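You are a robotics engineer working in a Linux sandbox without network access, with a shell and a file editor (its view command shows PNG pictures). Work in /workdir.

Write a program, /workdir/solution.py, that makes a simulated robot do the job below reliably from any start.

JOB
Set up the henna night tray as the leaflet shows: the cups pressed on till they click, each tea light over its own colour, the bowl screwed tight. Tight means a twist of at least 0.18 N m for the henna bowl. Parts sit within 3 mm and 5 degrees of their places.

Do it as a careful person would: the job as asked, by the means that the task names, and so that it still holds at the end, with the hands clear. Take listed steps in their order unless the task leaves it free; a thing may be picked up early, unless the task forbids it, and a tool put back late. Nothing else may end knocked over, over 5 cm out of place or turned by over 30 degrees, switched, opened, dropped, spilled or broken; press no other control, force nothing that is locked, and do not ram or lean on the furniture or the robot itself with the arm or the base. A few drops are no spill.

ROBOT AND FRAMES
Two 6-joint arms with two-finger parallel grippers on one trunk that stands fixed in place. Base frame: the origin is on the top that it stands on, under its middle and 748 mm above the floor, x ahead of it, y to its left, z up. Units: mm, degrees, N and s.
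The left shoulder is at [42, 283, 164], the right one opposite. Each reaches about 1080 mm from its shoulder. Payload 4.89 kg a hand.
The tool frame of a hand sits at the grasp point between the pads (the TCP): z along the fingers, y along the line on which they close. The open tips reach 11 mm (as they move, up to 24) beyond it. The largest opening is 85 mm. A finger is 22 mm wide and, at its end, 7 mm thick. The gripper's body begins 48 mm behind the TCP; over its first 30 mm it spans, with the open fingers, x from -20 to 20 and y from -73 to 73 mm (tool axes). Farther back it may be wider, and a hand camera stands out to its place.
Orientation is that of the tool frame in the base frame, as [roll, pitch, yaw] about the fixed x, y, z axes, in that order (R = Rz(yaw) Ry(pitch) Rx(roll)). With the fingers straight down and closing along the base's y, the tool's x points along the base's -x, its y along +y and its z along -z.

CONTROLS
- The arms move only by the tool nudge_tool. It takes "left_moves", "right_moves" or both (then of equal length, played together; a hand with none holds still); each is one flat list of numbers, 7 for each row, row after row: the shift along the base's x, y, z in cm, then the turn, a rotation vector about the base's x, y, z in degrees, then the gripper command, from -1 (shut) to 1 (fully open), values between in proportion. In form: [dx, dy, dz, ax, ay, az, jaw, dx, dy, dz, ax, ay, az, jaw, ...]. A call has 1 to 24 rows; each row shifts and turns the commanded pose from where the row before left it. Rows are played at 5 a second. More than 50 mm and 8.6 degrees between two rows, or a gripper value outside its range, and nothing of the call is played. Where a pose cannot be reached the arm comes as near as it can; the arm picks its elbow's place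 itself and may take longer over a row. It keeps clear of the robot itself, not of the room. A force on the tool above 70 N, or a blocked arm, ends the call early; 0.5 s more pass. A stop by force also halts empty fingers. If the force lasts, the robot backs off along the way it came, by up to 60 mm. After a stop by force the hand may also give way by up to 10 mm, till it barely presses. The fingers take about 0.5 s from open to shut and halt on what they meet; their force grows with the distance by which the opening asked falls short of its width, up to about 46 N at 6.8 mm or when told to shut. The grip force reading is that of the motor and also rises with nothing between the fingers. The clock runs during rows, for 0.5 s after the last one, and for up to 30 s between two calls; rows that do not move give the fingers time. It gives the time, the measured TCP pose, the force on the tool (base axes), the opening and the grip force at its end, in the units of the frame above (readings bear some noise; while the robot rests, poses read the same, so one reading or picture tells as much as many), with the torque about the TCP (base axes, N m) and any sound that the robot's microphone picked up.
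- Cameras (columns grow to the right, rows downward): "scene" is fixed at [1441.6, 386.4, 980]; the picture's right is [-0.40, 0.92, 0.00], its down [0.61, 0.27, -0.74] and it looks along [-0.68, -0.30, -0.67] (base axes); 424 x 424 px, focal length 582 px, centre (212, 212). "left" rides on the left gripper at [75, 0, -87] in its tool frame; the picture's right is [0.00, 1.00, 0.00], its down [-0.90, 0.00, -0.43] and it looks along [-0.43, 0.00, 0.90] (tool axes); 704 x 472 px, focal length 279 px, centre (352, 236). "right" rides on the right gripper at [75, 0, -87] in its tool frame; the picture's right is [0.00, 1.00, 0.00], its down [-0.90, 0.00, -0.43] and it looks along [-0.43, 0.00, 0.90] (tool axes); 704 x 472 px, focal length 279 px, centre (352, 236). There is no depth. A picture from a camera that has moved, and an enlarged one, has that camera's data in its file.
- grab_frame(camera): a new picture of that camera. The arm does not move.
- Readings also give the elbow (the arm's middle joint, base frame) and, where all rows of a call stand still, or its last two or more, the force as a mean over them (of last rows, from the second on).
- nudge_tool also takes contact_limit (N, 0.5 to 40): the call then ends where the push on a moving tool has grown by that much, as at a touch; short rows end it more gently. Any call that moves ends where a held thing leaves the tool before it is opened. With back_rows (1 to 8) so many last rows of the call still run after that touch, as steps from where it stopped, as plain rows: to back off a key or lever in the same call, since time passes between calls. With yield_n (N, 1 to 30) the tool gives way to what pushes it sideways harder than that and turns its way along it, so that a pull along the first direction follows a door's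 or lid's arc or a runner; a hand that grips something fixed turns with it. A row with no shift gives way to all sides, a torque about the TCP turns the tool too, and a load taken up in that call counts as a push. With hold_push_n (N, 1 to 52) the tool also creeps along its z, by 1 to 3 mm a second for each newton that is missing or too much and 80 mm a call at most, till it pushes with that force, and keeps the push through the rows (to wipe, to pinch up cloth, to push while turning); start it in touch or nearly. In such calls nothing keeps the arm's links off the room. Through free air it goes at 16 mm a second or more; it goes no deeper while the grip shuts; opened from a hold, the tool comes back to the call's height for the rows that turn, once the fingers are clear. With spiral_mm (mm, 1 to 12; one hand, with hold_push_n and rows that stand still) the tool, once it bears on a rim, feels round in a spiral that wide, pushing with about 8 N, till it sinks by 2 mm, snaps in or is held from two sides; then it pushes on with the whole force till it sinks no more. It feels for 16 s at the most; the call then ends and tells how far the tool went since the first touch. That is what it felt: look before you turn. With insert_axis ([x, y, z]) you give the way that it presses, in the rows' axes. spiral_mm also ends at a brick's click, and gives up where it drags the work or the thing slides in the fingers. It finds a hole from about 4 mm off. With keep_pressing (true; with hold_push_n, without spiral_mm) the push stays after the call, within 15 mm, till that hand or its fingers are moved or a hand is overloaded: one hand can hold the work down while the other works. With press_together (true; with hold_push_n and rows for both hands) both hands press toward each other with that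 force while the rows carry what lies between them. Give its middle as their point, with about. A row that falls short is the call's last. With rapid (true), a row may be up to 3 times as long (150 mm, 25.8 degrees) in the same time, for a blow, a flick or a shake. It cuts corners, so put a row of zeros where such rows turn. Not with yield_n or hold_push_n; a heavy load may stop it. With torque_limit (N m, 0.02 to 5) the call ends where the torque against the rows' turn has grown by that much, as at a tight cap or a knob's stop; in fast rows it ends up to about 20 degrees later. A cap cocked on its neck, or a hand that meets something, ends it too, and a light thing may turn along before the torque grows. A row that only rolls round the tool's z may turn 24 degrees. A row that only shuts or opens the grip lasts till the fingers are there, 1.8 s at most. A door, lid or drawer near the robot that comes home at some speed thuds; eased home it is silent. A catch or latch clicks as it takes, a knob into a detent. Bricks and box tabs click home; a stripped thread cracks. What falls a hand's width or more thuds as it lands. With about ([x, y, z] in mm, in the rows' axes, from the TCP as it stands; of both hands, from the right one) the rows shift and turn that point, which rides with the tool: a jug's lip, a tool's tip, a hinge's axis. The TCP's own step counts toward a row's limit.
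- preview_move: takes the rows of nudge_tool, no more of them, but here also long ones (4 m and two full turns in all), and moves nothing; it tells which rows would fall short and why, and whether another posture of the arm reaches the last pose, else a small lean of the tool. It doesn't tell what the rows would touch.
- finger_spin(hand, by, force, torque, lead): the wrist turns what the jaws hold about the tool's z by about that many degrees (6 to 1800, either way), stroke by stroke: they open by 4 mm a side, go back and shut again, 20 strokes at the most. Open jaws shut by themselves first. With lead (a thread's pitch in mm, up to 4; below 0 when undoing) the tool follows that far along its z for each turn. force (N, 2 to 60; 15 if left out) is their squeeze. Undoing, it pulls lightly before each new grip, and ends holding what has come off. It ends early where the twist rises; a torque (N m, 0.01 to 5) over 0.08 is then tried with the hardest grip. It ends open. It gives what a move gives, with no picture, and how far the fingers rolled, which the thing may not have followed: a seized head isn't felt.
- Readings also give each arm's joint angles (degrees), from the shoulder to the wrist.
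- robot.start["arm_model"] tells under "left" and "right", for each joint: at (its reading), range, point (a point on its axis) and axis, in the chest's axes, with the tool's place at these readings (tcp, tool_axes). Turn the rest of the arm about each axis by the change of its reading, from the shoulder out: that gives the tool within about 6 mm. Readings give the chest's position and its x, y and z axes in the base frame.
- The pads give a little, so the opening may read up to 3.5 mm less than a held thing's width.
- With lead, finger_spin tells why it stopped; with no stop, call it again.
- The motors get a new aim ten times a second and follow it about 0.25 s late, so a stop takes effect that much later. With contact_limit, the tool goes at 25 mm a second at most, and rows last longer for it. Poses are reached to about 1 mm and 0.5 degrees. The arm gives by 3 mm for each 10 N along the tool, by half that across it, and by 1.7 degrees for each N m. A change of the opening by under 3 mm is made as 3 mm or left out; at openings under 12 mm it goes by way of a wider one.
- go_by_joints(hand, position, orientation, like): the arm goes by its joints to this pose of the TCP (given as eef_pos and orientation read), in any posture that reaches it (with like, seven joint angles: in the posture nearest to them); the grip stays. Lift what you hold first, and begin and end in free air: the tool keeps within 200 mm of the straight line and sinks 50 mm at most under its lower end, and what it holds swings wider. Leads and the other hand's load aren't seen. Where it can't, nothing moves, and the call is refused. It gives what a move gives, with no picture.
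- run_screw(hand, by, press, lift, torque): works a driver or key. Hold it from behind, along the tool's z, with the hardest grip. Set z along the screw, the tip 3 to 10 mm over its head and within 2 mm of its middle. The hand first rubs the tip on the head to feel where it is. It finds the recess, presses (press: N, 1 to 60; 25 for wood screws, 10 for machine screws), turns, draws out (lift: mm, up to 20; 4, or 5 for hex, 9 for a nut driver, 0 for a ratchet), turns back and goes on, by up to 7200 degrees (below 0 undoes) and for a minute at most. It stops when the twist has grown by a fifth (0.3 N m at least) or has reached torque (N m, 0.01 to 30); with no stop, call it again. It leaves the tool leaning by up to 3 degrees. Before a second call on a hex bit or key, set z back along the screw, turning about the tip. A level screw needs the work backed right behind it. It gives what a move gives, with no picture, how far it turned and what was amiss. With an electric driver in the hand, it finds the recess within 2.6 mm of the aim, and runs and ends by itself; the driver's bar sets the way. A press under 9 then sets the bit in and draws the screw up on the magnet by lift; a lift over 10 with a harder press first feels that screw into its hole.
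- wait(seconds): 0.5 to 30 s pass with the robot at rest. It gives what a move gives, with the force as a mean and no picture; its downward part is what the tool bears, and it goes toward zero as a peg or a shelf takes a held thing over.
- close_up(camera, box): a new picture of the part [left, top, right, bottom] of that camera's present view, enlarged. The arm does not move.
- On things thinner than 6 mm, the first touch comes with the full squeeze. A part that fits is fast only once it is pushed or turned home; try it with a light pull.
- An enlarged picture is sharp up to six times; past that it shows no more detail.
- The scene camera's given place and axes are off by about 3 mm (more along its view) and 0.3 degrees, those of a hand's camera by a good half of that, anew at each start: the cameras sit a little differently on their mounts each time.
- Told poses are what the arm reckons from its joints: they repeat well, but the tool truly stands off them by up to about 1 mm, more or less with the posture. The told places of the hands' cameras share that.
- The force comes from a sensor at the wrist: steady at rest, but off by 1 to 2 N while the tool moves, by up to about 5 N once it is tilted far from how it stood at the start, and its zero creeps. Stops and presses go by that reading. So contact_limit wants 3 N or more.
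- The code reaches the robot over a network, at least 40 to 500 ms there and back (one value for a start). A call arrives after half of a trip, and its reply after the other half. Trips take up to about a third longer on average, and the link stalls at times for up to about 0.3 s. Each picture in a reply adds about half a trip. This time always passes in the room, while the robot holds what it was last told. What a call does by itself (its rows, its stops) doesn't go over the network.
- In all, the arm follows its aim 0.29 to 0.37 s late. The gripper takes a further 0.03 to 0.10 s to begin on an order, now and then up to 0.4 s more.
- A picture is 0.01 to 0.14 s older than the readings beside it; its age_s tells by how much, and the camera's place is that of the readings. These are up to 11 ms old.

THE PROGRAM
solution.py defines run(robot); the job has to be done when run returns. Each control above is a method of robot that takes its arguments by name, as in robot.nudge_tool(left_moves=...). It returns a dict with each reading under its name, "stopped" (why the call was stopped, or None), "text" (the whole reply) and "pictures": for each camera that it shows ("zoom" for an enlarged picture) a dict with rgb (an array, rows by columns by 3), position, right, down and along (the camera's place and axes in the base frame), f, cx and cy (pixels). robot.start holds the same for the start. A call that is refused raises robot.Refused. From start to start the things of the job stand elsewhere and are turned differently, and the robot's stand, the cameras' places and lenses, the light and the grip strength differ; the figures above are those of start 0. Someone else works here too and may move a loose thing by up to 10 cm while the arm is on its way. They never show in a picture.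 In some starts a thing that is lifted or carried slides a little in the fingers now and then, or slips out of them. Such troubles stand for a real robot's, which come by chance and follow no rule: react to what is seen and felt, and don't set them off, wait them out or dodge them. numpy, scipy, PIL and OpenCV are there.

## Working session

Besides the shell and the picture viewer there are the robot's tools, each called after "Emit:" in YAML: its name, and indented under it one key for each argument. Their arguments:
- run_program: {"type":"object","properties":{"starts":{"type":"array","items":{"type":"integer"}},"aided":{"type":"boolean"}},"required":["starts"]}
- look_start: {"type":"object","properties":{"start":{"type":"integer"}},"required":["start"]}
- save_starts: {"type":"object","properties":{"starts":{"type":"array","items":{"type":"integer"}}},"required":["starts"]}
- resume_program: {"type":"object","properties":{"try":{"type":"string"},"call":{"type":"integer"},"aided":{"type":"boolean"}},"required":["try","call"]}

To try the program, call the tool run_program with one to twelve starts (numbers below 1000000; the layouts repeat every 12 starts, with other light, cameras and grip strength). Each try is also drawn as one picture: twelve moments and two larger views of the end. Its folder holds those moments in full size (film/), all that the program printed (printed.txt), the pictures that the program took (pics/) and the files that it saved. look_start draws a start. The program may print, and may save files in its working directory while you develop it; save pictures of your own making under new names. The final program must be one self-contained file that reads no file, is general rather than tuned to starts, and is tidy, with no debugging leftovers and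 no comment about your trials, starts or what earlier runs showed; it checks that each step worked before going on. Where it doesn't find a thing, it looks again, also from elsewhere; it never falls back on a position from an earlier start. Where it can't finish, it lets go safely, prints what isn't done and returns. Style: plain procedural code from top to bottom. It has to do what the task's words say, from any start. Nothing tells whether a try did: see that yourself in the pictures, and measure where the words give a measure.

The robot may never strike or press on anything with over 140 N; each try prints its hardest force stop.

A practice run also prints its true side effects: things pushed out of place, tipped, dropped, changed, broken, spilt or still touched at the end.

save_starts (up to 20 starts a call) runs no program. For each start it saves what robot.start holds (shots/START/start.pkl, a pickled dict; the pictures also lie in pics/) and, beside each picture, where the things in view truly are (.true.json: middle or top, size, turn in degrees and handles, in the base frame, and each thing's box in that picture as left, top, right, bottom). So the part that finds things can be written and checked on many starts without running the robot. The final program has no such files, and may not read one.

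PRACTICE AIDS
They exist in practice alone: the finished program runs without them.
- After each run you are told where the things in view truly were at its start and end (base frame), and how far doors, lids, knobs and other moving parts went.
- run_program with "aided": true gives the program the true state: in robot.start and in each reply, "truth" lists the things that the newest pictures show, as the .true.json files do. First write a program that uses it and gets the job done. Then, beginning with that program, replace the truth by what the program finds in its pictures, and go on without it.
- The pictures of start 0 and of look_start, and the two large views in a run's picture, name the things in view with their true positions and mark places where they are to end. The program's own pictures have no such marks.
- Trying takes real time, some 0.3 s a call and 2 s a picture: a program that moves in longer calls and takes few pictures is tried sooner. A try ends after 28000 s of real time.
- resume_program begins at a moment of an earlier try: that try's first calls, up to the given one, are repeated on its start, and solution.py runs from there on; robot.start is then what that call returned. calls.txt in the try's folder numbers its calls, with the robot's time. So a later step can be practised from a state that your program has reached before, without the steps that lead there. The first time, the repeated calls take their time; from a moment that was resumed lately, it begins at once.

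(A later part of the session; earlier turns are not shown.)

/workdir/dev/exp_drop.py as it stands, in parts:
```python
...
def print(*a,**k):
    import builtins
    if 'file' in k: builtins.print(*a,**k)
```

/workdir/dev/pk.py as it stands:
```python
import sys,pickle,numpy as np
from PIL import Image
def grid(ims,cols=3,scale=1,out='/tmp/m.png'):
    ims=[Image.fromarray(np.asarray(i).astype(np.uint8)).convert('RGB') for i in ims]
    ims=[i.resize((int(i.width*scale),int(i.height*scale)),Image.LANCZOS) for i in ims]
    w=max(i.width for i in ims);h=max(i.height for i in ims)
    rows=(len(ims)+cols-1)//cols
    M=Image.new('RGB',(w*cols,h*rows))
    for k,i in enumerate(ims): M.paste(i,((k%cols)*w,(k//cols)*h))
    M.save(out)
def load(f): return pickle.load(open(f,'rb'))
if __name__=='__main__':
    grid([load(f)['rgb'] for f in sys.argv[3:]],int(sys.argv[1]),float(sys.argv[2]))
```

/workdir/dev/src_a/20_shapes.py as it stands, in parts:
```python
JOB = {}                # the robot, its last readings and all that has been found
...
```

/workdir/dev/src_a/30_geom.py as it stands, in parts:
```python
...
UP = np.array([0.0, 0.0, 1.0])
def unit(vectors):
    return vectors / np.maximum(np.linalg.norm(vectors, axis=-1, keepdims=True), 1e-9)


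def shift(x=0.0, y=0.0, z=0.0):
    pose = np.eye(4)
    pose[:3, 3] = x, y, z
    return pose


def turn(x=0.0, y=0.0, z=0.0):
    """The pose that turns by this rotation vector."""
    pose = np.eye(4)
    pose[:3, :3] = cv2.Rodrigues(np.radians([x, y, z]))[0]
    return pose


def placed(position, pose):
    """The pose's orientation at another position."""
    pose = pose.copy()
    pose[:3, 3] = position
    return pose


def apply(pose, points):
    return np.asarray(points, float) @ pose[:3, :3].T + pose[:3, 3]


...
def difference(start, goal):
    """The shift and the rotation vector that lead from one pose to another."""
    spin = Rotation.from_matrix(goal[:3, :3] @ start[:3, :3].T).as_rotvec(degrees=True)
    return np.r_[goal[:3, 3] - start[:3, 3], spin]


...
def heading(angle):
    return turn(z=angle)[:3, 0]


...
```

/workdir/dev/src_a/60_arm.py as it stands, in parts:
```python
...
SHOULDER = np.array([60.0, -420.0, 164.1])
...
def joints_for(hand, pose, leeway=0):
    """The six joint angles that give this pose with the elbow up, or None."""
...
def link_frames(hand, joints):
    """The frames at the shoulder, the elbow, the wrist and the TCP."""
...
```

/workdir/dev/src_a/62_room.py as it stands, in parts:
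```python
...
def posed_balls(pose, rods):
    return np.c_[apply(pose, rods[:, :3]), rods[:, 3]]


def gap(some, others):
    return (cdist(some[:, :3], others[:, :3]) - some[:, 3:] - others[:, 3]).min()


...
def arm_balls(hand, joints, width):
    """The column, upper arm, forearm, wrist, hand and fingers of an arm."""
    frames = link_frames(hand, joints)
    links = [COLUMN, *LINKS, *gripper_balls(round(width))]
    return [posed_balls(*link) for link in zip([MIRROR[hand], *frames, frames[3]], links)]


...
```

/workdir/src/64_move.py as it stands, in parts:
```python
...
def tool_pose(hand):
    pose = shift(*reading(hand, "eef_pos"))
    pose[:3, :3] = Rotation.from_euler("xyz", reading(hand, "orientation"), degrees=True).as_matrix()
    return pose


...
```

View /workdir/runs/036_start140/film.png

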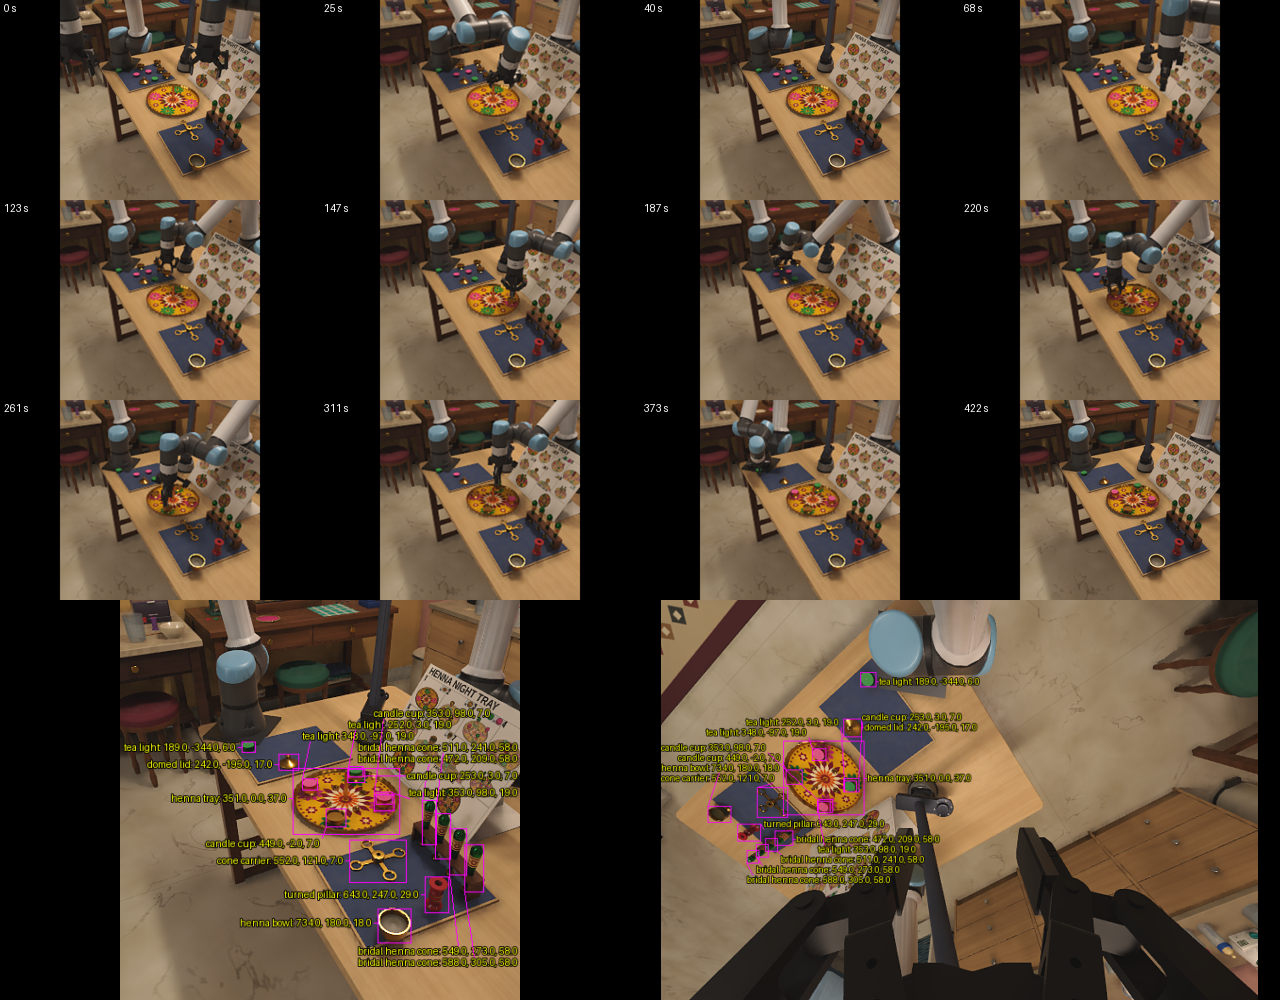

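```bash
cd /workdir && cp solution.py dev/final_b.py && rm -rf dev/src_b && cp -r src dev/src_b; tail -45 runs/036_start140/calls.txt | tr '\n' ';'; echo; ls runs/036_start140/pics | tail -6; cat src/60_arm.py; cat dev/hooks.py; cat dev/exp_main.py
```

```text
164 337.3 s nudge_tool;165 339.1 s nudge_tool;166 340.3 s nudge_tool;167 341.9 s nudge_tool;168 342.1 s close_up;169 344.6 s nudge_tool;170 344.7 s close_up;171 352.4 s nudge_tool;172 365.0 s nudge_tool;173 370.1 s nudge_tool;174 370.2 s close_up;175 373.3 s nudge_tool;176 373.5 s close_up;177 374.9 s nudge_tool;178 375.0 s close_up;179 376.5 s nudge_tool;180 377.7 s nudge_tool;181 378.8 s nudge_tool;182 379.8 s nudge_tool;183 380.9 s nudge_tool;184 382.1 s nudge_tool;185 383.1 s nudge_tool;186 384.1 s nudge_tool;187 385.4 s nudge_tool;188 386.4 s nudge_tool;189 387.5 s nudge_tool;190 388.7 s nudge_tool;191 389.7 s nudge_tool;192 390.7 s nudge_tool;193 391.8 s nudge_tool;194 393.0 s nudge_tool;195 394.0 s nudge_tool;196 395.2 s nudge_tool;197 396.4 s nudge_tool;198 397.8 s nudge_tool;199 398.8 s nudge_tool;200 400.4 s nudge_tool;201 401.5 s nudge_tool;202 405.2 s nudge_tool;203 407.0 s nudge_tool;204 408.9 s nudge_tool;205 410.1 s nudge_tool;206 411.8 s nudge_tool;207 417.5 s nudge_tool;208 421.8 s nudge_tool;
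202_zoom.json
202_zoom.png
205_zoom.json
205_zoom.png
207_zoom.json
207_zoom.png

# ---------------------------------------------------------------- the arms
# The left arm is the mirror image of the right one, so all is reckoned for the right.

HANDS = ("left", "right")
OTHER = {"left": "right", "right": "left"}
MIRROR = {"left": np.diag([1.0, -1, 1, 1]), "right": np.eye(4)}
SHOULDER = np.array([60.0, -420.0, 164.1])
UPPER_ARM, FOREARM, WRIST_ASIDE, WRIST_AHEAD, HAND_LENGTH = 425.0, 392.0, 134.0, 100.0, 242.0
JOINT_LIMITS = np.array([(-165, 165), (-90, 107), (20, 162), (-60, 268), (15, 165), (-170, 170)])
HAND_CAMERA = shift(75, 0, -87.3) @ turn(y=-25.46) @ turn(z=90)


def joints_for(hand, pose, leeway=0):
    """The six joint angles that give this pose with the elbow up, or None."""
    pose = MIRROR[hand] @ pose @ MIRROR[hand]
    axis = pose[:3, 2]
    wrist = pose[:3, 3] - HAND_LENGTH * axis - SHOULDER
    if np.hypot(*wrist[:2]) < WRIST_ASIDE + 10:
        return None
    pan = bearing(wrist) - np.degrees(np.arcsin(WRIST_ASIDE / np.hypot(*wrist[:2])))
    ahead, aside = turn(z=pan)[:3, :2].T
    link = unit(np.cross(axis, aside))
    out, up = (wrist - WRIST_AHEAD * link) @ ahead, wrist[2] - WRIST_AHEAD * link[2]
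    bend = (out ** 2 + up ** 2 - UPPER_ARM ** 2 - FOREARM ** 2) / (2 * UPPER_ARM * FOREARM)
    if abs(bend) > 1:
        return None
    elbow = np.arccos(bend)
    lift = np.arctan2(out, up) - np.arctan2(FOREARM * np.sin(elbow), UPPER_ARM + FOREARM * bend)
    pitch = lift + elbow + np.arctan2(link[2], link @ ahead)
    roll = np.arctan2(link @ pose[:3, 1], -link @ pose[:3, 0])
    joints = np.r_[pan, np.degrees([lift, elbow, pitch, np.arccos(axis @ aside), roll])]
    low, high = JOINT_LIMITS.T
    return joints if ((joints > low - leeway) & (joints < high + leeway)).all() else None


def link_frames(hand, joints):
    """The frames at the shoulder, the elbow, the wrist and the TCP."""
    pan, lift, bend, pitch, lean, roll = joints
    shoulder = shift(*SHOULDER) @ turn(z=pan) @ turn(y=lift)
    elbow = shoulder @ shift(z=UPPER_ARM) @ turn(y=bend)
    wrist = elbow @ shift(z=FOREARM) @ turn(y=-pitch)
    tool = (wrist @ shift(WRIST_AHEAD, WRIST_ASIDE) @ turn(x=90 - lean) @ turn(y=180)
            @ shift(z=HAND_LENGTH) @ turn(z=roll))
    return [MIRROR[hand] @ frame for frame in (shoulder, elbow, wrist, tool @ MIRROR[hand])]


def tip_reach(width):
    """How far the finger tips reach beyond the TCP at this opening."""
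    return np.sqrt(57 ** 2 - (width / 2 - 6) ** 2) - 33


def pointing_down(position, yaw):
    """The tool pose with the fingers down and the camera toward this bearing."""
    return shift(*position) @ turn(z=yaw) @ turn(x=180)


# ======== dev hooks
import pickle as _pk, time as _time, sys as _sys, traceback as _tb
_D={'n':0,'v':0,'t0':_time.time(),'log':None}
np.set_printoptions(suppress=True,linewidth=200,precision=2)
def pp(pose): return '%s t%.1f/%.0f y%.1f'%(pose[:3,3].round(1).tolist(),tilt_of(pose),bearing(pose[:3,2]),bearing(pose[:3,0]))
def log(*a):
    if _D['log'] is None: _D['log']=open('log.txt','w',buffering=1)
    print('[%d v%d %.0fs r%.0f]'%(_D['n'],_D['v'],JOB.get('reading',{}).get('time_s',0),_time.time()-_D['t0']),*a,file=_D['log'])
def _short(x):
    if isinstance(x,np.ndarray): return pp(x) if x.shape==(4,4) else (str(x.round(2).tolist()) if x.size<9 else 'arr')
    if isinstance(x,dict): return ('v%d'%x.get('id',-1) if 'rgb' in x else '<%s %s %s %s>'%(x['kind'],x.get('colour') or '',x.get('state'),pp(x['pose'])) if 'kind' in x else 'reply' if 'text' in x else '{'+', '.join(f'{k}:{_short(v)}' for k,v in list(x.items())[:8])+'}')
    if isinstance(x,(list,tuple)): return '('+', '.join(map(_short,x[:8]))+')'
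    if isinstance(x,(float,np.floating)): return '%.2f'%x
    if callable(x): return x.__name__
    return str(x)
def _state(): return {k:v for k,v in JOB.items() if k not in('robot',)}
_command=command
def command(control,**kw):
    _D['n']+=1
    r=_command(control,**kw)
    if 'left_eef_pos' in r:
        h=kw.get('hand') or ('left' if 'left_moves' in kw else 'right' if 'right_moves' in kw else _D.get('h','left')); _D['h']=h
        extra=[l[:230] for l in r['text'].split('\n') if not l.startswith(('time_s','left_','right_','chest','left joints','right joints'))]
        extra=[l.replace('the force on the tool changed by as much as was asked','TOUCH').replace("; the commanded pose now lies on the row's line, as far along as the tool got",'') for l in extra]
        log('   .',control[:6],h[0],len(kw.get(h+'_moves',[]))//7,{k:v for k,v in kw.items() if 'moves' not in k and k!='hand'} or '',r[h+'_eef_pos'],r[h+'_orientation'],'F',r[h+'_contact_force'],'Mz',r[h+'_moment'][2],'w',r[h+'_width'],r[h+'_finger_force'],extra or '')
    return r
_look=look
def look(*a,**kw):
    v=_look(*a,**kw); _D['v']+=1; v['id']=_D['v']
    d={k:x for k,x in v.items() if k not in('slopes','rgb','clear')}
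    d['png']=cv2.imencode('.png',v['rgb'])[1]; d['cpng']=cv2.imencode('.png',v['clear'])[1]; d['job']=_state(); d['call']=_D['n']
    _pk.dump(d,open('v%03d.pk'%_D['v'],'wb'))
    return v
def _wrap(name):
    f=globals().get(name)
    if f is None: return
    def g(*a,**kw):
        if name in _ENTER: log('>',name,_short(a))
        try: r=f(*a,**kw)
        except Exception as e:
            if not getattr(e,'_logged',0): log('!!',name,repr(e), '' if isinstance(e,Setback) else _tb.format_exc()); e._logged=1
            raise
        if r is not None or name not in _ENTER: log('=',name,_short(a),'->',_short(r),('borne %.2f'%JOB.pop('borne') if 'borne' in JOB else ''),pp(JOB['tray']) if name=='measure_tray' else pp(a[0]['grip']) if name=='measure_grip' else '')
        return r
    g.__name__=name
    globals()[name]=g
_fit0=fit
def fit(*a,**k):
    r=_fit0(*a,**k); JOB['borne']=max(r[1],JOB.get('borne',0)) if _D.get('lastkind')==a[0] else r[1]; _D['lastkind']=a[0]; return r
_is_seated=is_seated
def is_seated(p):
    r=_is_seated(p); log('SEAT',r,p['kind'],offset_of(p),round(tilt_of(p['pose']),2),round(JOB.pop('borne',0),2)); return r
_insert=insert
def insert(p):
    _insert(p); log('LOWER',offset_of(p))
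_detect=detect
def detect(*a):
    r=_detect(*a)
    for m,p in r: p['merit']=m
    return r
_ENTER='make_room put_leaflet_back put_down line_up back_off calibrate_hand overlook pick set_aside mount_part press_cup screw_bowl seek let_go put_back'.split()
for _n in _ENTER+'spot_tray fit_tray calibrate travel_ choose_grasp measure measure_grip measure_tray seat_error take_stock measure_leaflet tighten'.split(): _wrap(_n)

def checkpoint(name):
    _pk.dump((_state(),_D['n'],_D['v']),open('ck_%s.pk'%name,'wb')); log('CHECKPOINT',name,'call',_D['n'])
def restore(robot,path):
    st,_D['n'],_D['v']=_pk.loads(path); JOB.update(st); JOB['robot']=robot; JOB['last seen']=JOB.get('last seen') if isinstance(JOB.get('last seen'),dict) else {}
_cmd2=command
def command(control,**kw):
    if _time.time()-_D['t0']>2100: raise RuntimeError('dev time guard')
    return _cmd2(control,**kw)

_persist=persist
def persist(action,*a):
    if 'CK' in globals() and (action.__name__ in('get_bearings','survey') or action.__name__=='carry_out' and not FROM<=a[0]<TO): return True
    r=_persist(action,*a)
    if action.__name__=='survey':
        for p in JOB['parts']: log(_short(p),p['merit'])
    if r and action.__name__ in('survey','carry_out'): checkpoint(str(a[0]+1) if a else '0')
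    return r
_begin=begin
def begin(robot):
    restore(robot,CK) if 'CK' in globals() else _begin(robot)
_run=run
def run(robot):
    try: _run(robot)
    except Exception as e: log('!! CRASH',_tb.format_exc()); return
    log('END leaflet',difference(JOB['leaflet home'],JOB['leaflet']))
```

```bash
cd /workdir && ./mk dev/hooks.py dev/exp_main.py
```

```text
2168 solution.py
```

Emit:
run_program:
  starts: [140]

```text
start 140: the program ran to its end; ended at 830 s after 359 calls; force stops 0; side effects: none; picture: runs/037_start140/film.png
truly, at the start (base frame, mm): henna tray middle [351.0, 1.0, 37.0], turned 44.0 degrees; turned pillar middle [643.0, 247.0, 29.0], turned 40.0 degrees; cone carrier middle [552.0, 121.0, 7.0], turned -142.0 degrees; domed lid middle [242.0, -195.0, 17.0], turned -52.0 degrees; bridal henna cone middle [472.0, 209.0, 58.0], turned 40.0 degrees; tea light middle [130.0, -207.0, 6.0], turned 166.0 degrees; bridal henna cone middle [511.0, 241.0, 58.0], turned 40.0 degrees; tea light middle [167.0, -388.0, 6.0], turned -20.0 degrees; bridal henna cone middle [549.0, 273.0, 58.0], turned 40.0 degrees; tea light middle [186.0, -264.0, 6.0], turned -113.0 degrees; bridal henna cone middle [588.0, 305.0, 58.0], turned 40.0 degrees; tea light middle [202.0, -144.0, 6.0], turned 43.0 degrees; henna bowl middle [734.0, 180.0, 18.0], turned -162.0 degrees; candle cup middle [6.0, -188.0, 10.0], turned -13.0 degrees; candle cup middle [91.0, -141.0, 10.0], turned -47.0 degrees; candle cup middle [148.0, -87.0, 10.0], turned -47.0 degrees
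truly, at the end (base frame, mm): henna tray middle [348.0, 3.0, 37.0], turned 46.0 degrees; turned pillar middle [349.0, 4.0, 26.0], turned 41.0 degrees; cone carrier middle [349.0, 4.0, 66.0], turned -134.0 degrees; domed lid middle [349.0, 3.0, 128.0], turned -37.0 degrees; bridal henna cone middle [385.0, 39.0, 55.0], turned -124.0 degrees; tea light middle [347.0, 102.0, 19.0], turned -73.0 degrees; bridal henna cone middle [312.0, 39.0, 55.0], turned 99.0 degrees; tea light middle [447.0, 5.0, 19.0], turned -34.0 degrees; bridal henna cone middle [311.0, -33.0, 55.0], turned 55.0 degrees; tea light middle [349.0, -94.0, 19.0], turned -8.0 degrees; bridal henna cone middle [385.0, -31.0, 55.0], turned 71.0 degrees; tea light middle [250.0, 2.0, 19.0], turned -16.0 degrees; henna bowl middle [348.0, 3.0, 95.0], turned 141.0 degrees; candle cup middle [446.0, 5.0, 7.0], turned -73.0 degrees; candle cup middle [250.0, 2.0, 7.0], turned -90.0 degrees; candle cup middle [347.0, 101.0, 7.0], turned -61.0 degrees
```

```bash
cd /workdir && ./lg 37 140 170 186 230 | head -40
cat > /tmp/probe.py <<'E'

def run(robot):
    s=robot.start
    print(s['text'])
E
./mk /tmp/probe.py
```

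```text
[170 v49]  l 20  [171.4,243.3,709.4] [-180.0,-0.1,162.0] F [0.0,-0.6,-0.1] Mz -0.01 w 56.4 0.1 
[171 v49]  r 24  [172.9,-205.8,231.3] [-152.1,2.8,169.5] F [0.0,0.1,0.2] Mz 0.04 w 56.0 0.1 
[172 v49]  r 21  [176.0,-382.3,69.8] [-180.0,35.8,30.0] F [-0.2,0.4,0.0] Mz 0.13 w 56.0 0.3 
[173 v50] = measure (light,right,14) -> 0.86 borne 0.78 
[174 v50]  r 10 {cl: 5.0} [176.1,-382.8,23.4] [-180.0,35.8,30.0] F [-0.2,0.6,-0.6] Mz 0.14 w 56.0 0.1 
[175 v51] = measure (light,right,14) -> 2.01 borne 0.66 
[176 v51]  r 1 {cl: 5.0} [174.8,-384.4,23.5] [-180.0,35.8,30.0] F [0.1,0.9,-0.7] Mz 0.18 w 56.0 0.1 
[177 v52] = measure (light,right,14) -> 0.64 borne 0.66 
[178 v52]  r 1  [175.0,-384.4,23.6] [-179.9,36.3,30.1] F [0.2,0.9,0.0] Mz 0.19 w 37.6 13.5 
[179 v52]  r 2  [174.5,-383.4,37.8] [-179.9,36.3,30.1] F [-0.1,0.1,-1.1] Mz 0.08 w 37.6 13.0 
[179 v52] > put_down (light,[211.9,-303.6,-2.6] t0.0/0 y0.0)
[180 v52]  r 7  [222.4,-297.8,48.9] [-179.9,35.8,29.8] F [-0.6,-0.6,-0.7] Mz 0.06 w 37.6 12.9 
[181 v52]  r 5 {cl: 4} [222.4,-297.8,28.7] [-179.9,35.8,29.8] F [0.0,0.4,-1.4] Mz 0.11 w 37.6 13.3 
[182 v52]  r 8 {cl: 3} [222.3,-297.8,23.9] [-179.9,35.8,29.8] F [0.2,1.1,0.0] Mz 0.17 w 37.6 13.3 [row 6 (right hand): TOUCH]
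[182 v52] > let_go (right,loose)
[183 v52]  r 1  [222.3,-297.8,23.8] [-179.9,35.8,29.8] F [0.3,1.2,-0.2] Mz 0.17 w 55.6 0.0 
[184 v52]  r 4  [222.1,-297.9,64.3] [-179.9,35.7,29.8] F [-0.3,-0.1,-1.0] Mz 0.08 w 55.6 0.0 
[184 v52] > seek (light)
[184 v52] = choose_grasp ((light),[69.3,-69.3,14.5] t0.0/0 y0.0) -> (<light green loose [211.6,-303.4,-2.4] t0.1/-60 y-0.3>,left,[-0.0,-0.0,30.5] t180.0/90 y105.0,None)  
[184 v52] > pick (light,left,[-0.0,-0.0,30.5] t180.0/90 y105.0)
[185 v52]  r 24  [55.0,-285.4,500.9] [-163.6,0.6,161.6] F [-0.5,0.2,0.2] Mz 0.04 w 55.6 0.1 
[186 v52]  r 17  [-89.5,-274.7,709.1] [180.0,-0.1,-83.9] F [-0.4,-0.7,-0.8] Mz -0.01 w 55.6 0.1 
2083 solution.py
```

Emit:
resume_program:
  try: "036_start140"
  call: 181

```text
start 140: the program ran to its end; ended at 379 s after 0 calls; force stops 0; side effects: ht light1 is still touched; picture: runs/038_start140/film.png
truly, at the start (base frame, mm): henna tray middle [351.0, 1.0, 37.0], turned 44.0 degrees; turned pillar middle [643.0, 247.0, 29.0], turned 40.0 degrees; cone carrier middle [552.0, 121.0, 7.0], turned -142.0 degrees; domed lid middle [242.0, -195.0, 17.0], turned -52.0 degrees; bridal henna cone middle [472.0, 209.0, 58.0], turned 40.0 degrees; tea light middle [130.0, -207.0, 6.0], turned 166.0 degrees; bridal henna cone middle [511.0, 241.0, 58.0], turned 40.0 degrees; tea light middle [167.0, -388.0, 6.0], turned -20.0 degrees; bridal henna cone middle [549.0, 273.0, 58.0], turned 40.0 degrees; tea light middle [186.0, -264.0, 6.0], turned -113.0 degrees; bridal henna cone middle [588.0, 305.0, 58.0], turned 40.0 degrees; tea light middle [202.0, -144.0, 6.0], turned 43.0 degrees; henna bowl middle [734.0, 180.0, 18.0], turned -162.0 degrees; candle cup middle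 [6.0, -188.0, 10.0], turned -13.0 degrees; candle cup middle [91.0, -141.0, 10.0], turned -47.0 degrees; candle cup middle [148.0, -87.0, 10.0], turned -47.0 degrees
truly, at the end (base frame, mm): henna tray middle [351.0, 0.0, 37.0], turned 44.0 degrees; turned pillar middle [643.0, 247.0, 29.0], turned 40.0 degrees; cone carrier middle [552.0, 121.0, 7.0], turned -142.0 degrees; domed lid middle [242.0, -195.0, 17.0], turned -52.0 degrees; bridal henna cone middle [472.0, 209.0, 58.0], turned 40.0 degrees; tea light middle [353.0, 98.0, 19.0], turned -75.0 degrees; bridal henna cone middle [511.0, 241.0, 58.0], turned 40.0 degrees; tea light middle [167.0, -388.0, 26.0], turned -20.0 degrees; bridal henna cone middle [549.0, 273.0, 58.0], turned 40.0 degrees; tea light middle [348.0, -97.0, 19.0], turned -10.0 degrees; bridal henna cone middle [588.0, 305.0, 58.0], turned 40.0 degrees; tea light middle [252.0, 3.0, 19.0], turned -18.0 degrees; henna bowl middle [734.0, 180.0, 18.0], turned -162.0 degrees; candle cup middle [449.0, -2.0, 7.0], turned -75.0 degrees; candle cup middle [253.0, 3.0, 7.0], turned -93.0 degrees; candle cup middle [353.0, 98.0, 7.0], turned -63.0 degrees
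time_s: 378.8
left_eef_pos: [171.2, 243.7, 709.4]
left_orientation: [-179.9, 0.0, 161.9]
left_contact_force: [-0.5, -0.7, -0.6]
left_moment: [0.09, -0.07, 0.0]
left_width: 56.4
left_finger_force: 0.1
left_joint angles: [17.7, -9.9, 0.0, 29.7, 19.8, 89.9, -0.4]
left_elbow: [-11.9, 435.9, 583.0]
right_eef_pos: [172.2, -384.8, 43.3]
right_orientation: [-180.0, 35.8, 30.2]
right_contact_force: [-0.8, 0.8, -1.4]
right_moment: [-0.14, 0.03, 0.14]
right_width: 37.6
right_finger_force: 13.1
right_joint angles: [-7.0, -20.4, 0.0, 154.5, 104.2, 110.7, 148.4]
right_elbow: [-86.0, -395.1, 562.1]
right hand out of reach, approached as far as the arm can: row 1 (row 1: the arm would meet the robot's body; short by 5.0 mm and 0.0 degrees)
right joints allow a turn about the tool's z of: [0.0, 0.0]
chest position: [0.0, -0.0, 164.1]
chest axes: [[1.0, 0.0, 0.0], [0.0, 1.0, 0.0], [0.0, 0.0, 1.0]]
```

```bash
cd /workdir && cat > dev/c140.py <<'E'
from vz import *
def terms(hand,pose,width):
    j=joints_for(hand,pose,4)
    if j is None: return 'ik'
    column,upper,fore,wrist,palm,fingers=arm_balls(hand,j,width)
    body=palm[palm[:,3]==40]; cam=palm[palm[:,3]==30]; plug=palm[palm[:,3]==26]; kn=palm[palm[:,3]==24]
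    return j.round(1),{k:round(float(v),1) for k,v in dict(wc=gap(wrist,column)-38,wu=gap(wrist,upper)-38,body_c=gap(body,column)-34,body_u=gap(body,upper)-34,cam_c=gap(cam,column)-34,cam_u=gap(cam,upper)-34,plug_c=gap(plug,column)-34,plug_u=gap(plug,upper)-34,kn_c=gap(kn,column)-34,fc=gap(fingers,column)-22,pf=gap(palm,fore)-10).items()}
def P(p,o):
    pose=shift(*p); pose[:3,:3]=Rotation.from_euler('xyz',o,degrees=True).as_matrix(); return pose
if __name__=='__main__':
    for n,p in (('stuck',(172.2,-384.8,43.3)),('+5',(172.2,-384.8,48.3)),('ok in 037',(176,-382.3,69.8)),('ok in 037',(174.5,-383.4,37.8)),('ok in 037',(174.8,-384.4,23.5))):
        print(n,*terms('right',P(p,(-180,35.8,30.2)),38))
E
./py dev/c140.py; for n in 202 205 207; do cat runs/036_start140/pics/${n}_zoom.json | tr -d '\n ' | cut -c1-200; echo; done; grep -h "meet the robot" runs/*/log.txt | cut -c1-260 | tail -30; sed -n 25,60p src/82_leaflet.py
```

```text
stuck [ -6.9 -20.4 154.5 104.3 110.7 148.4] {'wc': 39.5, 'wu': 28.0, 'body_c': 30.4, 'body_u': 21.2, 'cam_c': 96.6, 'cam_u': 76.3, 'plug_c': 22.4, 'plug_u': 10.1, 'kn_c': 30.0, 'fc': 8.6, 'pf': 51.5}
+5 [ -6.9 -21.4 154.  102.7 110.7 148.4] {'wc': 43.0, 'wu': 31.4, 'body_c': 30.2, 'body_u': 19.7, 'cam_c': 96.3, 'cam_u': 74.9, 'plug_c': 22.2, 'plug_u': 9.9, 'kn_c': 30.5, 'fc': 8.3, 'pf': 51.5}
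ok in 037 [ -6.2 -24.3 151.2  96.7 110.3 149.1] {'wc': 62.4, 'wu': 49.7, 'body_c': 35.6, 'body_u': 19.4, 'cam_c': 100.8, 'cam_u': 75.4, 'plug_c': 27.6, 'plug_u': 15.3, 'kn_c': 34.1, 'fc': 14.3, 'pf': 52.2}
ok in 037 [ -6.5 -18.5 154.7 106.2 110.5 148.8] {'wc': 38.4, 'wu': 26.6, 'body_c': 33.4, 'body_u': 25.6, 'cam_c': 99.5, 'cam_u': 80.7, 'plug_c': 25.4, 'plug_u': 13.2, 'kn_c': 32.4, 'fc': 11.9, 'pf': 51.9}
ok in 037 [ -6.8 -15.  156.1 111.1 110.6 148.6] {'wc': 29.0, 'wu': 17.4, 'body_c': 33.2, 'body_u': 31.1, 'cam_c': 98.6, 'cam_u': 85.4, 'plug_c': 25.2, 'plug_u': 15.6, 'kn_c': 32.2, 'fc': 11.5, 'pf': 51.7}
{"position":[273.6,-326.3,96.4],"right":[0.5012,-0.8653,-0.0014],"down":[-0.4146,-0.2416,0.8774],"along":[-0.7596,-0.4392,-0.4798],"f":728.0,"cx":333.7,"cy":305.1,"age_s":0.085}

{"position":[272.6,-326.7,50.7],"right":[0.5013,-0.8652,-0.0015],"down":[-0.4144,-0.2416,0.8775],"along":[-0.7595,-0.4393,-0.4797],"f":618.7,"cx":335.4,"cy":110.8,"age_s":0.066}

{"position":[269.4,-329.0,50.5],"right":[0.5014,-0.8653,-0.0014],"down":[-0.4147,-0.2417,0.8772],"along":[-0.7594,-0.4392,-0.48],"f":621.6,"cx":336.4,"cy":111.3,"age_s":0.072}

                cost = strain(hand, start @ pinch) + 20 / spare + abs(aside) / 30 + abs(swing) / 40
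                options.append((cost, hand, pinch))
    return ranked(options)[0][1:] if options else None


def leaflet_check():
    """A test of whether the leaflet has room at a pose."""
    room, half = packed(things_on_table("leaflet")), LEAFLET_WIDTH / 2
    corners = [(-half, 0, 0), (-half, LEAFLET_FOOT, 0), (half, LEAFLET_FOOT, 0), (half, 0, 0)]
    border = np.vstack([leaflet_edges(0, 8)] + [line_edge(a, b, 8) for a, b in zip(corners, corners[1:])])
    border = np.c_[border[:, :3] + 3 * UP, np.zeros(len(border))]
    robot = [MAST] + [arm_balls(hand, rest_joints(hand), 0)[1] for hand in HANDS]

    def gaps(pose):
        own = packed(leaflet_blocks(pose).values())
        return np.r_[block_gaps(room, posed_balls(pose, border)), [block_gap(own, rods) for rods in robot]]

    least = np.minimum(gaps(on_table(JOB["leaflet"])), 8) - 0.5
    return lambda pose: (gaps(pose) >= least).all()


def leaflet_places():
    """Pairs (how far off, pose) round the leaflet's own place that it has a free way to."""
    has_room, now = leaflet_check(), on_table(JOB["leaflet"])
    middle = apply(JOB["leaflet home"], (0, LEAFLET_FOOT / 2, 0))
    for offset, yaw in itertools.product(square_grid(130.5, 9), range(-24, 25, 4)):
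        pose = nudged(JOB["leaflet home"], np.r_[offset, 0, 0, yaw], middle)
        if np.linalg.norm(offset) < 130 and has_room(pose):
            way = difference(now, pose)
            if all(has_room(nudged(now, share * way, now[:3, 3])) for share in (0.5, 0.25, 0.75)):
                yield np.linalg.norm(offset) + 1.5 * abs(yaw), pose


def slide_leaflet(goals):
    """Carries the leaflet, by its top edge, to the first goal that a hand can take it to."""
    for goal in goals[:12]:
```

```bash
cd /workdir && cat > /tmp/probe.py <<'E'

import re,pickle
def run(robot):
    JOB.update(robot=robot,reading=robot.start)
    now=tool_pose('right'); rng=np.random.default_rng(1); out=[]
    def rows(poses):
        r=[]
        for a,b in zip([now]+poses,poses): r+=[*map(float,difference(a,b)/(10,10,10,1,1,1)),34/42.5-1]
        return r
    safe=shift(110,30,30)@now
    cases=[(17,z,36,30,0) for z in (23,33,43,53,63,80,100,130)]+[(17,48,36,30,r) for r in (-150,-120,-90,-60,-30,15)]
    cases+=[(b,rng.uniform(15,160),rng.uniform(12,60),b+rng.uniform(-45,45),rng.uniform(-175,0)) for b in rng.uniform(-10,70,150)]
    for i,(b,z,t,az,r) in enumerate(cases):
        R=turn(z=az)@turn(y=t)@turn(x=180)@turn(z=r)
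        far,near=[shift(*(SHOULDER*(1,1,0)+d*heading(b)+z*UP))@R for d in (220,60)]
        try: txt=robot.preview_move(right_moves=rows([safe,far,near]))['text']
        except robot.Refused as e: txt='REF '+str(e)
        out.append((far,near,txt,(b,z,t,az,r)))
        if i in(0,2): print(txt[:700])
    pickle.dump(out,open('probe.pk','wb'))
E
./mk /tmp/probe.py
```

```text
2099 solution.py
```

Emit:
resume_program:
  try: "036_start140"
  call: 181

```text
start 140: the program ran to its end; ended at 406 s after 164 calls; force stops 0; side effects: ht light1 is still touched; picture: runs/039_start140/film.png
truly, at the start (base frame, mm): henna tray middle [351.0, 1.0, 37.0], turned 44.0 degrees; turned pillar middle [643.0, 247.0, 29.0], turned 40.0 degrees; cone carrier middle [552.0, 121.0, 7.0], turned -142.0 degrees; domed lid middle [242.0, -195.0, 17.0], turned -52.0 degrees; bridal henna cone middle [472.0, 209.0, 58.0], turned 40.0 degrees; tea light middle [130.0, -207.0, 6.0], turned 166.0 degrees; bridal henna cone middle [511.0, 241.0, 58.0], turned 40.0 degrees; tea light middle [167.0, -388.0, 6.0], turned -20.0 degrees; bridal henna cone middle [549.0, 273.0, 58.0], turned 40.0 degrees; tea light middle [186.0, -264.0, 6.0], turned -113.0 degrees; bridal henna cone middle [588.0, 305.0, 58.0], turned 40.0 degrees; tea light middle [202.0, -144.0, 6.0], turned 43.0 degrees; henna bowl middle [734.0, 180.0, 18.0], turned -162.0 degrees; candle cup middle [6.0, -188.0, 10.0], turned -13.0 degrees; candle cup middle [91.0, -141.0, 10.0], turned -47.0 degrees; candle cup middle [148.0, -87.0, 10.0], turned -47.0 degrees
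truly, at the end (base frame, mm): henna tray middle [351.0, 0.0, 37.0], turned 44.0 degrees; turned pillar middle [643.0, 247.0, 29.0], turned 40.0 degrees; cone carrier middle [552.0, 121.0, 7.0], turned -142.0 degrees; domed lid middle [242.0, -195.0, 17.0], turned -52.0 degrees; bridal henna cone middle [472.0, 209.0, 58.0], turned 40.0 degrees; tea light middle [353.0, 98.0, 19.0], turned -75.0 degrees; bridal henna cone middle [511.0, 241.0, 58.0], turned 40.0 degrees; tea light middle [167.0, -388.0, 26.0], turned -20.0 degrees; bridal henna cone middle [549.0, 273.0, 58.0], turned 40.0 degrees; tea light middle [348.0, -97.0, 19.0], turned -10.0 degrees; bridal henna cone middle [588.0, 305.0, 58.0], turned 40.0 degrees; tea light middle [252.0, 3.0, 19.0], turned -18.0 degrees; henna bowl middle [734.0, 180.0, 18.0], turned -162.0 degrees; candle cup middle [449.0, -2.0, 7.0], turned -75.0 degrees; candle cup middle [253.0, 3.0, 7.0], turned -93.0 degrees; candle cup middle [353.0, 98.0, 7.0], turned -63.0 degrees
right hand would fall short: row 3 (row 3: the arm would meet the robot's body; short by 44.0 mm and 0.0 degrees; no clear posture reaches the last pose from here)
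right hand would fall short: row 3 (row 3: the arm would meet the robot's body; short by 58.0 mm and 0.0 degrees; no clear posture reaches the last pose from here)
```

```bash
cd /workdir && cat > dev/c140b.py <<'E'
from c140 import *
import re
out=load('runs/039_start140/probe.pk'); rows=[]
for i,(far,near,txt,c) in enumerate(out):
    m=re.search(r"short: row 3 \(row 3: the arm would meet the robot's body; short by ([\d.]+) mm and ([\d.]+)",txt)
    if not m: continue
    s=float(m[1]); p=shift(*unit((far-near)[:3,3])*s)@near
    t=terms('right',p,38)
    if t=='ik': continue
    k=min(t[1],key=t[1].get); rows.append((t[1][k],k,np.round(c).astype(int).tolist(),60+s,t[1],p,i))
if __name__=='__main__':
    for r in rows:
        if r[6]<14: print(r[2],r[3],' '.join(f'{k}={v:.0f}' for k,v in r[4].items() if v<30))
    print(len(rows),'worst')
    for r in sorted(rows,key=lambda r:-r[0])[:16]: print(r[2],r[3],' '.join(f'{k}={v:.0f}' for k,v in r[4].items() if v<35))
    for k in rows[0][4]:
        v=[r[0] for r in rows if r[1]==k]
        if v: print(k,len(v),np.percentile(v,[0,25,50,75,100]))
E
./py dev/c140b.py
```

```text
[17, 23, 36, 30, 0] 104.0 wc=14 wu=4 body_c=17 body_u=16 plug_c=10 plug_u=0 kn_c=17 fc=-4
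[17, 33, 36, 30, 0] 110.0 wc=26 wu=16 body_c=24 body_u=18 plug_c=16 plug_u=4 kn_c=22 fc=3
[17, 43, 36, 30, 0] 118.0 wu=29 body_u=22 plug_c=23 plug_u=11 fc=9
[17, 53, 36, 30, 0] 119.0 body_u=20 plug_c=24 plug_u=12 fc=10
[17, 63, 36, 30, 0] 119.0 body_u=18 plug_c=24 plug_u=12 fc=10
[17, 80, 36, 30, 0] 119.0 body_u=16 plug_c=26 plug_u=15 fc=10
[17, 100, 36, 30, 0] 113.0 body_c=26 body_u=9 plug_c=26 plug_u=14 kn_c=26 fc=4
[17, 130, 36, 30, 0] 113.0 body_u=13 plug_u=28 kn_c=26 fc=4
[17, 48, 36, 30, -150] 125.0 body_u=28 cam_c=-4 cam_u=-32 fc=16
[17, 48, 36, 30, -120] 130.0 cam_c=30 cam_u=-24 kn_c=23 fc=13
[17, 48, 36, 30, -90] 130.0 cam_u=0 kn_c=13 fc=10
[17, 48, 36, 30, -60] 130.0 kn_c=14 fc=10
[17, 48, 36, 30, -30] 121.0 body_u=24 kn_c=18 fc=4
[17, 48, 36, 30, 15] 121.0 body_u=24 plug_c=26 plug_u=8 fc=17
160 worst
[42, 147, 48, 13, -31] 151.0 
[31, 155, 31, 13, -27] 146.0 
[50, 132, 52, 21, -65] 146.0 fc=34
[32, 105, 48, 0, -71] 141.0 body_u=31 fc=28
[52, 107, 42, 10, -34] 155.0 body_u=26
[56, 70, 36, 13, -89] 160.0 body_u=24
[56, 84, 38, 30, -39] 141.0 body_u=23 plug_u=33 fc=35
[-1, 78, 51, -25, -26] 130.0 body_u=34 fc=22
[62, 30, 31, 29, -78] 146.0 wu=29 body_u=22 kn_c=29 fc=32
[51, 48, 49, 69, -24] 139.0 fc=21
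[-2, 62, 57, 40, -1] 139.0 fc=21 pf=33
[53, 40, 35, 42, -66] 139.0 kn_c=28 fc=21
[68, 28, 58, 90, -116] 134.0 cam_u=32 fc=20
[2, 49, 52, -8, -4] 130.0 fc=20
[6, 37, 36, -26, -49] 136.0 body_u=20 plug_u=24 fc=29
[48, 103, 14, 42, -55] 171.0 body_u=20
wu 6 [-2.8  -2.25 -0.8   3.27 12.3 ]
body_u 10 [13.2  18.82 20.85 23.65 35.8 ]
cam_u 69 [-32.5 -23.6 -19.1  -6.1  14.6]
plug_u 8 [-15.3    4.2    8.55  12.22  17.7 ]
kn_c 1 [8.6 8.6 8.6 8.6 8.6]
fc 66 [-15.     2.45  10.3   16.98  42.2 ]
```

```bash
cd /workdir && cat > /tmp/probe.py <<'E'

import re,pickle
def run(robot):
    JOB.update(robot=robot,reading=robot.start)
    now=tool_pose('right'); rng=np.random.default_rng(2); out=[]
    def rows(poses,w):
        r=[]
        for a,b in zip([now]+poses,poses): r+=[*map(float,difference(a,b)/(10,10,10,1,1,1)),w/42.5-1]
        return r
    def pv(poses,w=34):
        try: return robot.preview_move(right_moves=rows([safe]+poses,w))['text']
        except robot.Refused as e: return 'REF '+str(e)
    safe=shift(110,30,30)@now
    cases=[(42,147,48,13,-31),(31,155,31,13,-27),(52,107,42,10,-34),(56,70,36,13,-89),(17,53,36,30,0),(48,103,14,42,-55)]
    cases+=[(b,rng.uniform(15,220),rng.uniform(0,62),b+rng.uniform(-55,55),rng.uniform(-260,10)) for b in rng.uniform(-10,90,500)]
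    for i,(b,z,t,az,r) in enumerate(cases):
        R=turn(z=az)@turn(y=t)@turn(x=180)@turn(z=r)
        at=lambda d: shift(*(SHOULDER*(1,1,0)+d*heading(b)+z*UP))@R
        far=at(270); mid=placed(far[:3,3],safe)@turn(z=r/2)
        txt=pv([mid,far,at(70)])
        m=re.search(r"short: row 4 \(row 4: the arm would meet the robot's body; short by ([\d.]+) mm",txt)
        if not m: continue
        d=70+float(m[1]); lo,hi=d-32,d
        if 'short' in pv([mid,far,at(d+8),at(d-2)]): lo=d-2
        while hi-lo>2:
            c=(lo+hi)/2
            if 'short' in pv([mid,far,at(c+8),at(c)]): lo=c
            else: hi=c
        out.append((at(hi),d,hi,(b,z,t,az,r),heading(b)))
        if i<6: print(d,hi,re.findall(r'short by [\d.]+',pv([mid,far,at(70)],85)))
    pickle.dump(out,open('probe.pk','wb')); print(len(out),np.percentile([o[1]-o[2] for o in out],[50,75,90,100]))
E
./mk /tmp/probe.py
```

```text
2110 solution.py
```

Emit:
resume_program:
  try: "036_start140"
  call: 181

```text
start 140: the program ran to its end; ended at 846 s after 2827 calls; force stops 0; side effects: ht light1 is still touched; picture: runs/040_start140/film.png
truly, at the start (base frame, mm): henna tray middle [351.0, 1.0, 37.0], turned 44.0 degrees; turned pillar middle [643.0, 247.0, 29.0], turned 40.0 degrees; cone carrier middle [552.0, 121.0, 7.0], turned -142.0 degrees; domed lid middle [242.0, -195.0, 17.0], turned -52.0 degrees; bridal henna cone middle [472.0, 209.0, 58.0], turned 40.0 degrees; tea light middle [130.0, -207.0, 6.0], turned 166.0 degrees; bridal henna cone middle [511.0, 241.0, 58.0], turned 40.0 degrees; tea light middle [167.0, -388.0, 6.0], turned -20.0 degrees; bridal henna cone middle [549.0, 273.0, 58.0], turned 40.0 degrees; tea light middle [186.0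, -264.0, 6.0], turned -113.0 degrees; bridal henna cone middle [588.0, 305.0, 58.0], turned 40.0 degrees; tea light middle [202.0, -144.0, 6.0], turned 43.0 degrees; henna bowl middle [734.0, 180.0, 18.0], turned -162.0 degrees; candle cup middle [6.0, -188.0, 10.0], turned -13.0 degrees; candle cup middle [91.0, -141.0, 10.0], turned -47.0 degrees; candle cup middle [148.0, -87.0, 10.0], turned -47.0 degrees
truly, at the end (base frame, mm): henna tray middle [351.0, 0.0, 37.0], turned 44.0 degrees; turned pillar middle [643.0, 247.0, 29.0], turned 40.0 degrees; cone carrier middle [552.0, 121.0, 7.0], turned -142.0 degrees; domed lid middle [242.0, -195.0, 17.0], turned -52.0 degrees; bridal henna cone middle [472.0, 209.0, 58.0], turned 40.0 degrees; tea light middle [353.0, 98.0, 19.0], turned -75.0 degrees; bridal henna cone middle [511.0, 241.0, 58.0], turned 40.0 degrees; tea light middle [167.0, -388.0, 26.0], turned -19.0 degrees; bridal henna cone middle [549.0, 273.0, 58.0], turned 40.0 degrees; tea light middle [348.0, -97.0, 19.0], turned -10.0 degrees; bridal henna cone middle [588.0, 305.0, 58.0], turned 40.0 degrees; tea light middle [252.0, 3.0, 19.0], turned -18.0 degrees; henna bowl middle [734.0, 180.0, 18.0], turned -162.0 degrees; candle cup middle [449.0, -2.0, 7.0], turned -75.0 degrees; candle cup middle [253.0, 3.0, 7.0], turned -93.0 degrees; candle cup middle [353.0, 98.0, 7.0], turned -63.0 degrees
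151.0 149.0 ['short by 81.0']
147.0 145.0 ['short by 77.0']
156.0 154.0 ['short by 86.0']
161.0 159.0 ['short by 91.0']
119.0 117.0 ['short by 49.0']
172.0 170.0 ['short by 102.0']
463 [ 2.  2.  2. 16.]
```

```bash
cd /workdir && cat > dev/c140c.py <<'E'
from c140b import *
S=[r[5] for r in rows]+[shift(*o[4])@o[0] for o in load('runs/040_start140/probe.pk')]
S=[p for p in S if joints_for('right',p,4) is not None]
A=[arm_balls('right',joints_for('right',p,4),38) for p in S]
def trunk_of(p):
    f=link_frames('right',joints_for('right',p,4))[0]
    return {'col':np.c_[np.linspace(SHOULDER*(1,1,0),SHOULDER,18),np.full(18,64)],
            'hub':np.c_[apply(f,np.linspace((0,0,0),(0,156,0),16)),np.full(16,61)],
            'up':np.c_[apply(f,np.linspace((0,138,0),(0,138,400),30)),np.full(30,50)]}
T=[{k:posed_balls(np.linalg.inv(p),v) for k,v in trunk_of(p).items()} for p in S]
other=np.array([min(gap(a[3],np.vstack(a[:2]))-38,gap(a[4],a[2])-10) for a in A])
if __name__=='__main__':
    old=np.array([min(terms('right',p,38)[1].values()) for p in S]); print(len(S),'old',np.percentile(old,[0,5,25,50,75,95,100]))
    import matplotlib; matplotlib.use('Agg'); import matplotlib.pyplot as plt
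    fig,ax=plt.subplots(2,3,figsize=(15,9)); ax=ax.ravel()
    # points of the tool frame that lie inside the trunk in no sample
    g=np.mgrid[-140:171:5,-140:141:5].reshape(2,-1).T
    B=np.vstack([v for t in T for v in t.values()]); B=np.vstack([B,B*(1,-1,1,1)])
    from scipy.spatial import cKDTree
    trees={r:cKDTree(B[B[:,3]==r,:3]) for r in (64,61,50)}
    for a,z in zip(ax,(20,-10,-45,-80,-120,-170)):
        d=np.min([t.query(np.c_[g,np.full(len(g),z)])[0]-r for r,t in trees.items()],axis=0)
        c=a.tricontour(g[:,0],g[:,1],d,[0,10,20,30,40,50,60]); a.clabel(c); a.set_title('z %d'%z); a.set_aspect(1); a.grid()
    plt.tight_layout(); plt.savefig('/tmp/env.png',dpi=70)
E
./py dev/c140c.py
```

```text
623 old [-44.   -25.19 -10.05   4.3   17.6   42.14  58.9 ]Traceback (most recent call last):
  File "/workdir/dev/c140c.py", line 14, in <module>
    import matplotlib; matplotlib.use('Agg'); import matplotlib.pyplot as plt
    ^^^^^^^^^^^^^^^^^
ModuleNotFoundError: No module named 'matplotlib'
```

```bash
cd /workdir && cat > dev/c140d.py <<'E'
from c140c import *
keep=other>8
B=np.array([np.vstack(list(t.values())) for t,k in zip(T,keep) if k]); grp=np.r_[[0]*18,[1]*16,[2]*30]
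B[...,1]=np.abs(B[...,1]); print(len(B))
def res(p,full=False):
    s=p[2:].reshape(-1,4); rad=B[...,3]+np.r_[p[0],0,p[1]][grp]
    d=np.linalg.norm(B[:,:,None,:3]-s[:,:3],axis=3)-rad[...,None]-s[:,3]
    return d if full else d.min(axis=(1,2))
rng=np.random.default_rng(0)
for K in (2,3,4):
    best=None
    for i in range(10):
        s0=np.c_[rng.normal(0,15,K),np.abs(rng.normal(0,15,K)),rng.uniform(-200,10,K),np.full(K,70)]
        r=least_squares(res,np.r_[0,0,s0.ravel()],loss='soft_l1',f_scale=2,max_nfev=40)
        if best is None or r.cost<best.cost: best=r
    d=res(best.x,True); a=d.reshape(len(B),-1).argmin(1)
    print(K,best.x[:2],np.percentile(best.fun,[0,5,25,50,75,95,100]));print(np.c_[best.x[2:].reshape(-1,4),np.bincount(a%K,minlength=K)],np.bincount(grp[a//K]))
E
./py dev/c140d.py
```

```text
582
2 [17.33 28.23] [-23.23 -12.2   -3.68  -0.07   4.14  13.62 148.17]
[[  -2.57   15.65   -0.47   32.82  407.  ]
 [   5.03  -18.15 -139.86  109.23  175.  ]] [252  14 316]
3 [17.62 28.92] [-21.44  -9.41  -2.48  -0.08   2.72  13.   147.71]
[[ -1.41  35.86 -66.91  41.69 107.  ]
 [ -1.24  17.09   6.34  27.21 383.  ]
 [ 82.9    5.47 -99.97  22.02  92.  ]] [253  18 311]
4 [17.57 28.81] [-21.5   -9.5   -2.56  -0.07   2.68  12.94 147.69]
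[[  -1.27   34.92  -66.87   42.58  108.  ]
 [  17.8    28.39 -275.16   62.31    0.  ]
 [  -1.25   17.24    6.66   27.03  382.  ]
 [  82.95    5.51  -99.92   22.06   92.  ]] [255  18 309]
```

```bash
cd /workdir && cat > dev/c140e.py <<'E'
from c140c import *
def boxd(frame,c,h,rods):
    q=np.abs(apply(np.linalg.inv(frame),rods[:,:3])-c)-h
    return (np.linalg.norm(np.maximum(q,0),axis=1)+np.minimum(q.max(1),0)-rods[:,3])
R=[]
for p,a,o in zip(S,A,other):
    j=joints_for('right',p,4); f=link_frames('right',j)[0]; pan=shift(*SHOULDER)@turn(z=j[0]); palm=a[4]
    G={'fing':a[5],'body':palm[palm[:,3]==40],'cam':palm[palm[:,3]==30],'plug':palm[palm[:,3]==26],'kn':palm[palm[:,3]==24]}
    d={(g,n):boxd(fr,c,h,r).min() for g,r in G.items() for n,fr,c,h in (('col',pan,(0,0,-40),(60,60,120)),('hub',f,(0,98,0),(60,120,60)),('up',f,(0,138,200),(50,50,250)))}
    k=min(d,key=d.get); R.append((k,d[k],o,p,f,pan,a))
if __name__=='__main__':
  for k in sorted({r[0] for r in R}):
    v=[r[1] for r in R if r[0]==k and r[2]>8]
    if v: print(k,len(v),np.percentile(v,[0,5,25,50,75,95,100]))
E
./py dev/c140e.py
```

```text
('cam', 'col') 15 [-23.63 -19.26  -9.49  -3.2    1.03   6.22   8.91]
('cam', 'hub') 111 [-19.57 -13.94  -2.83   3.02  10.14  18.08  40.27]
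('fing', 'col') 99 [ -4.38   0.44  13.34  19.78  30.88  42.24 176.98]
('fing', 'hub') 290 [-13.33  -9.16  -0.48   5.6   10.88  21.68  24.51]
('kn', 'hub') 66 [-7.76 -2.5   3.89  6.75 11.17 19.22 36.52]
('plug', 'hub') 1 [5.44 5.44 5.44 5.44 5.44 5.44 5.44]
```

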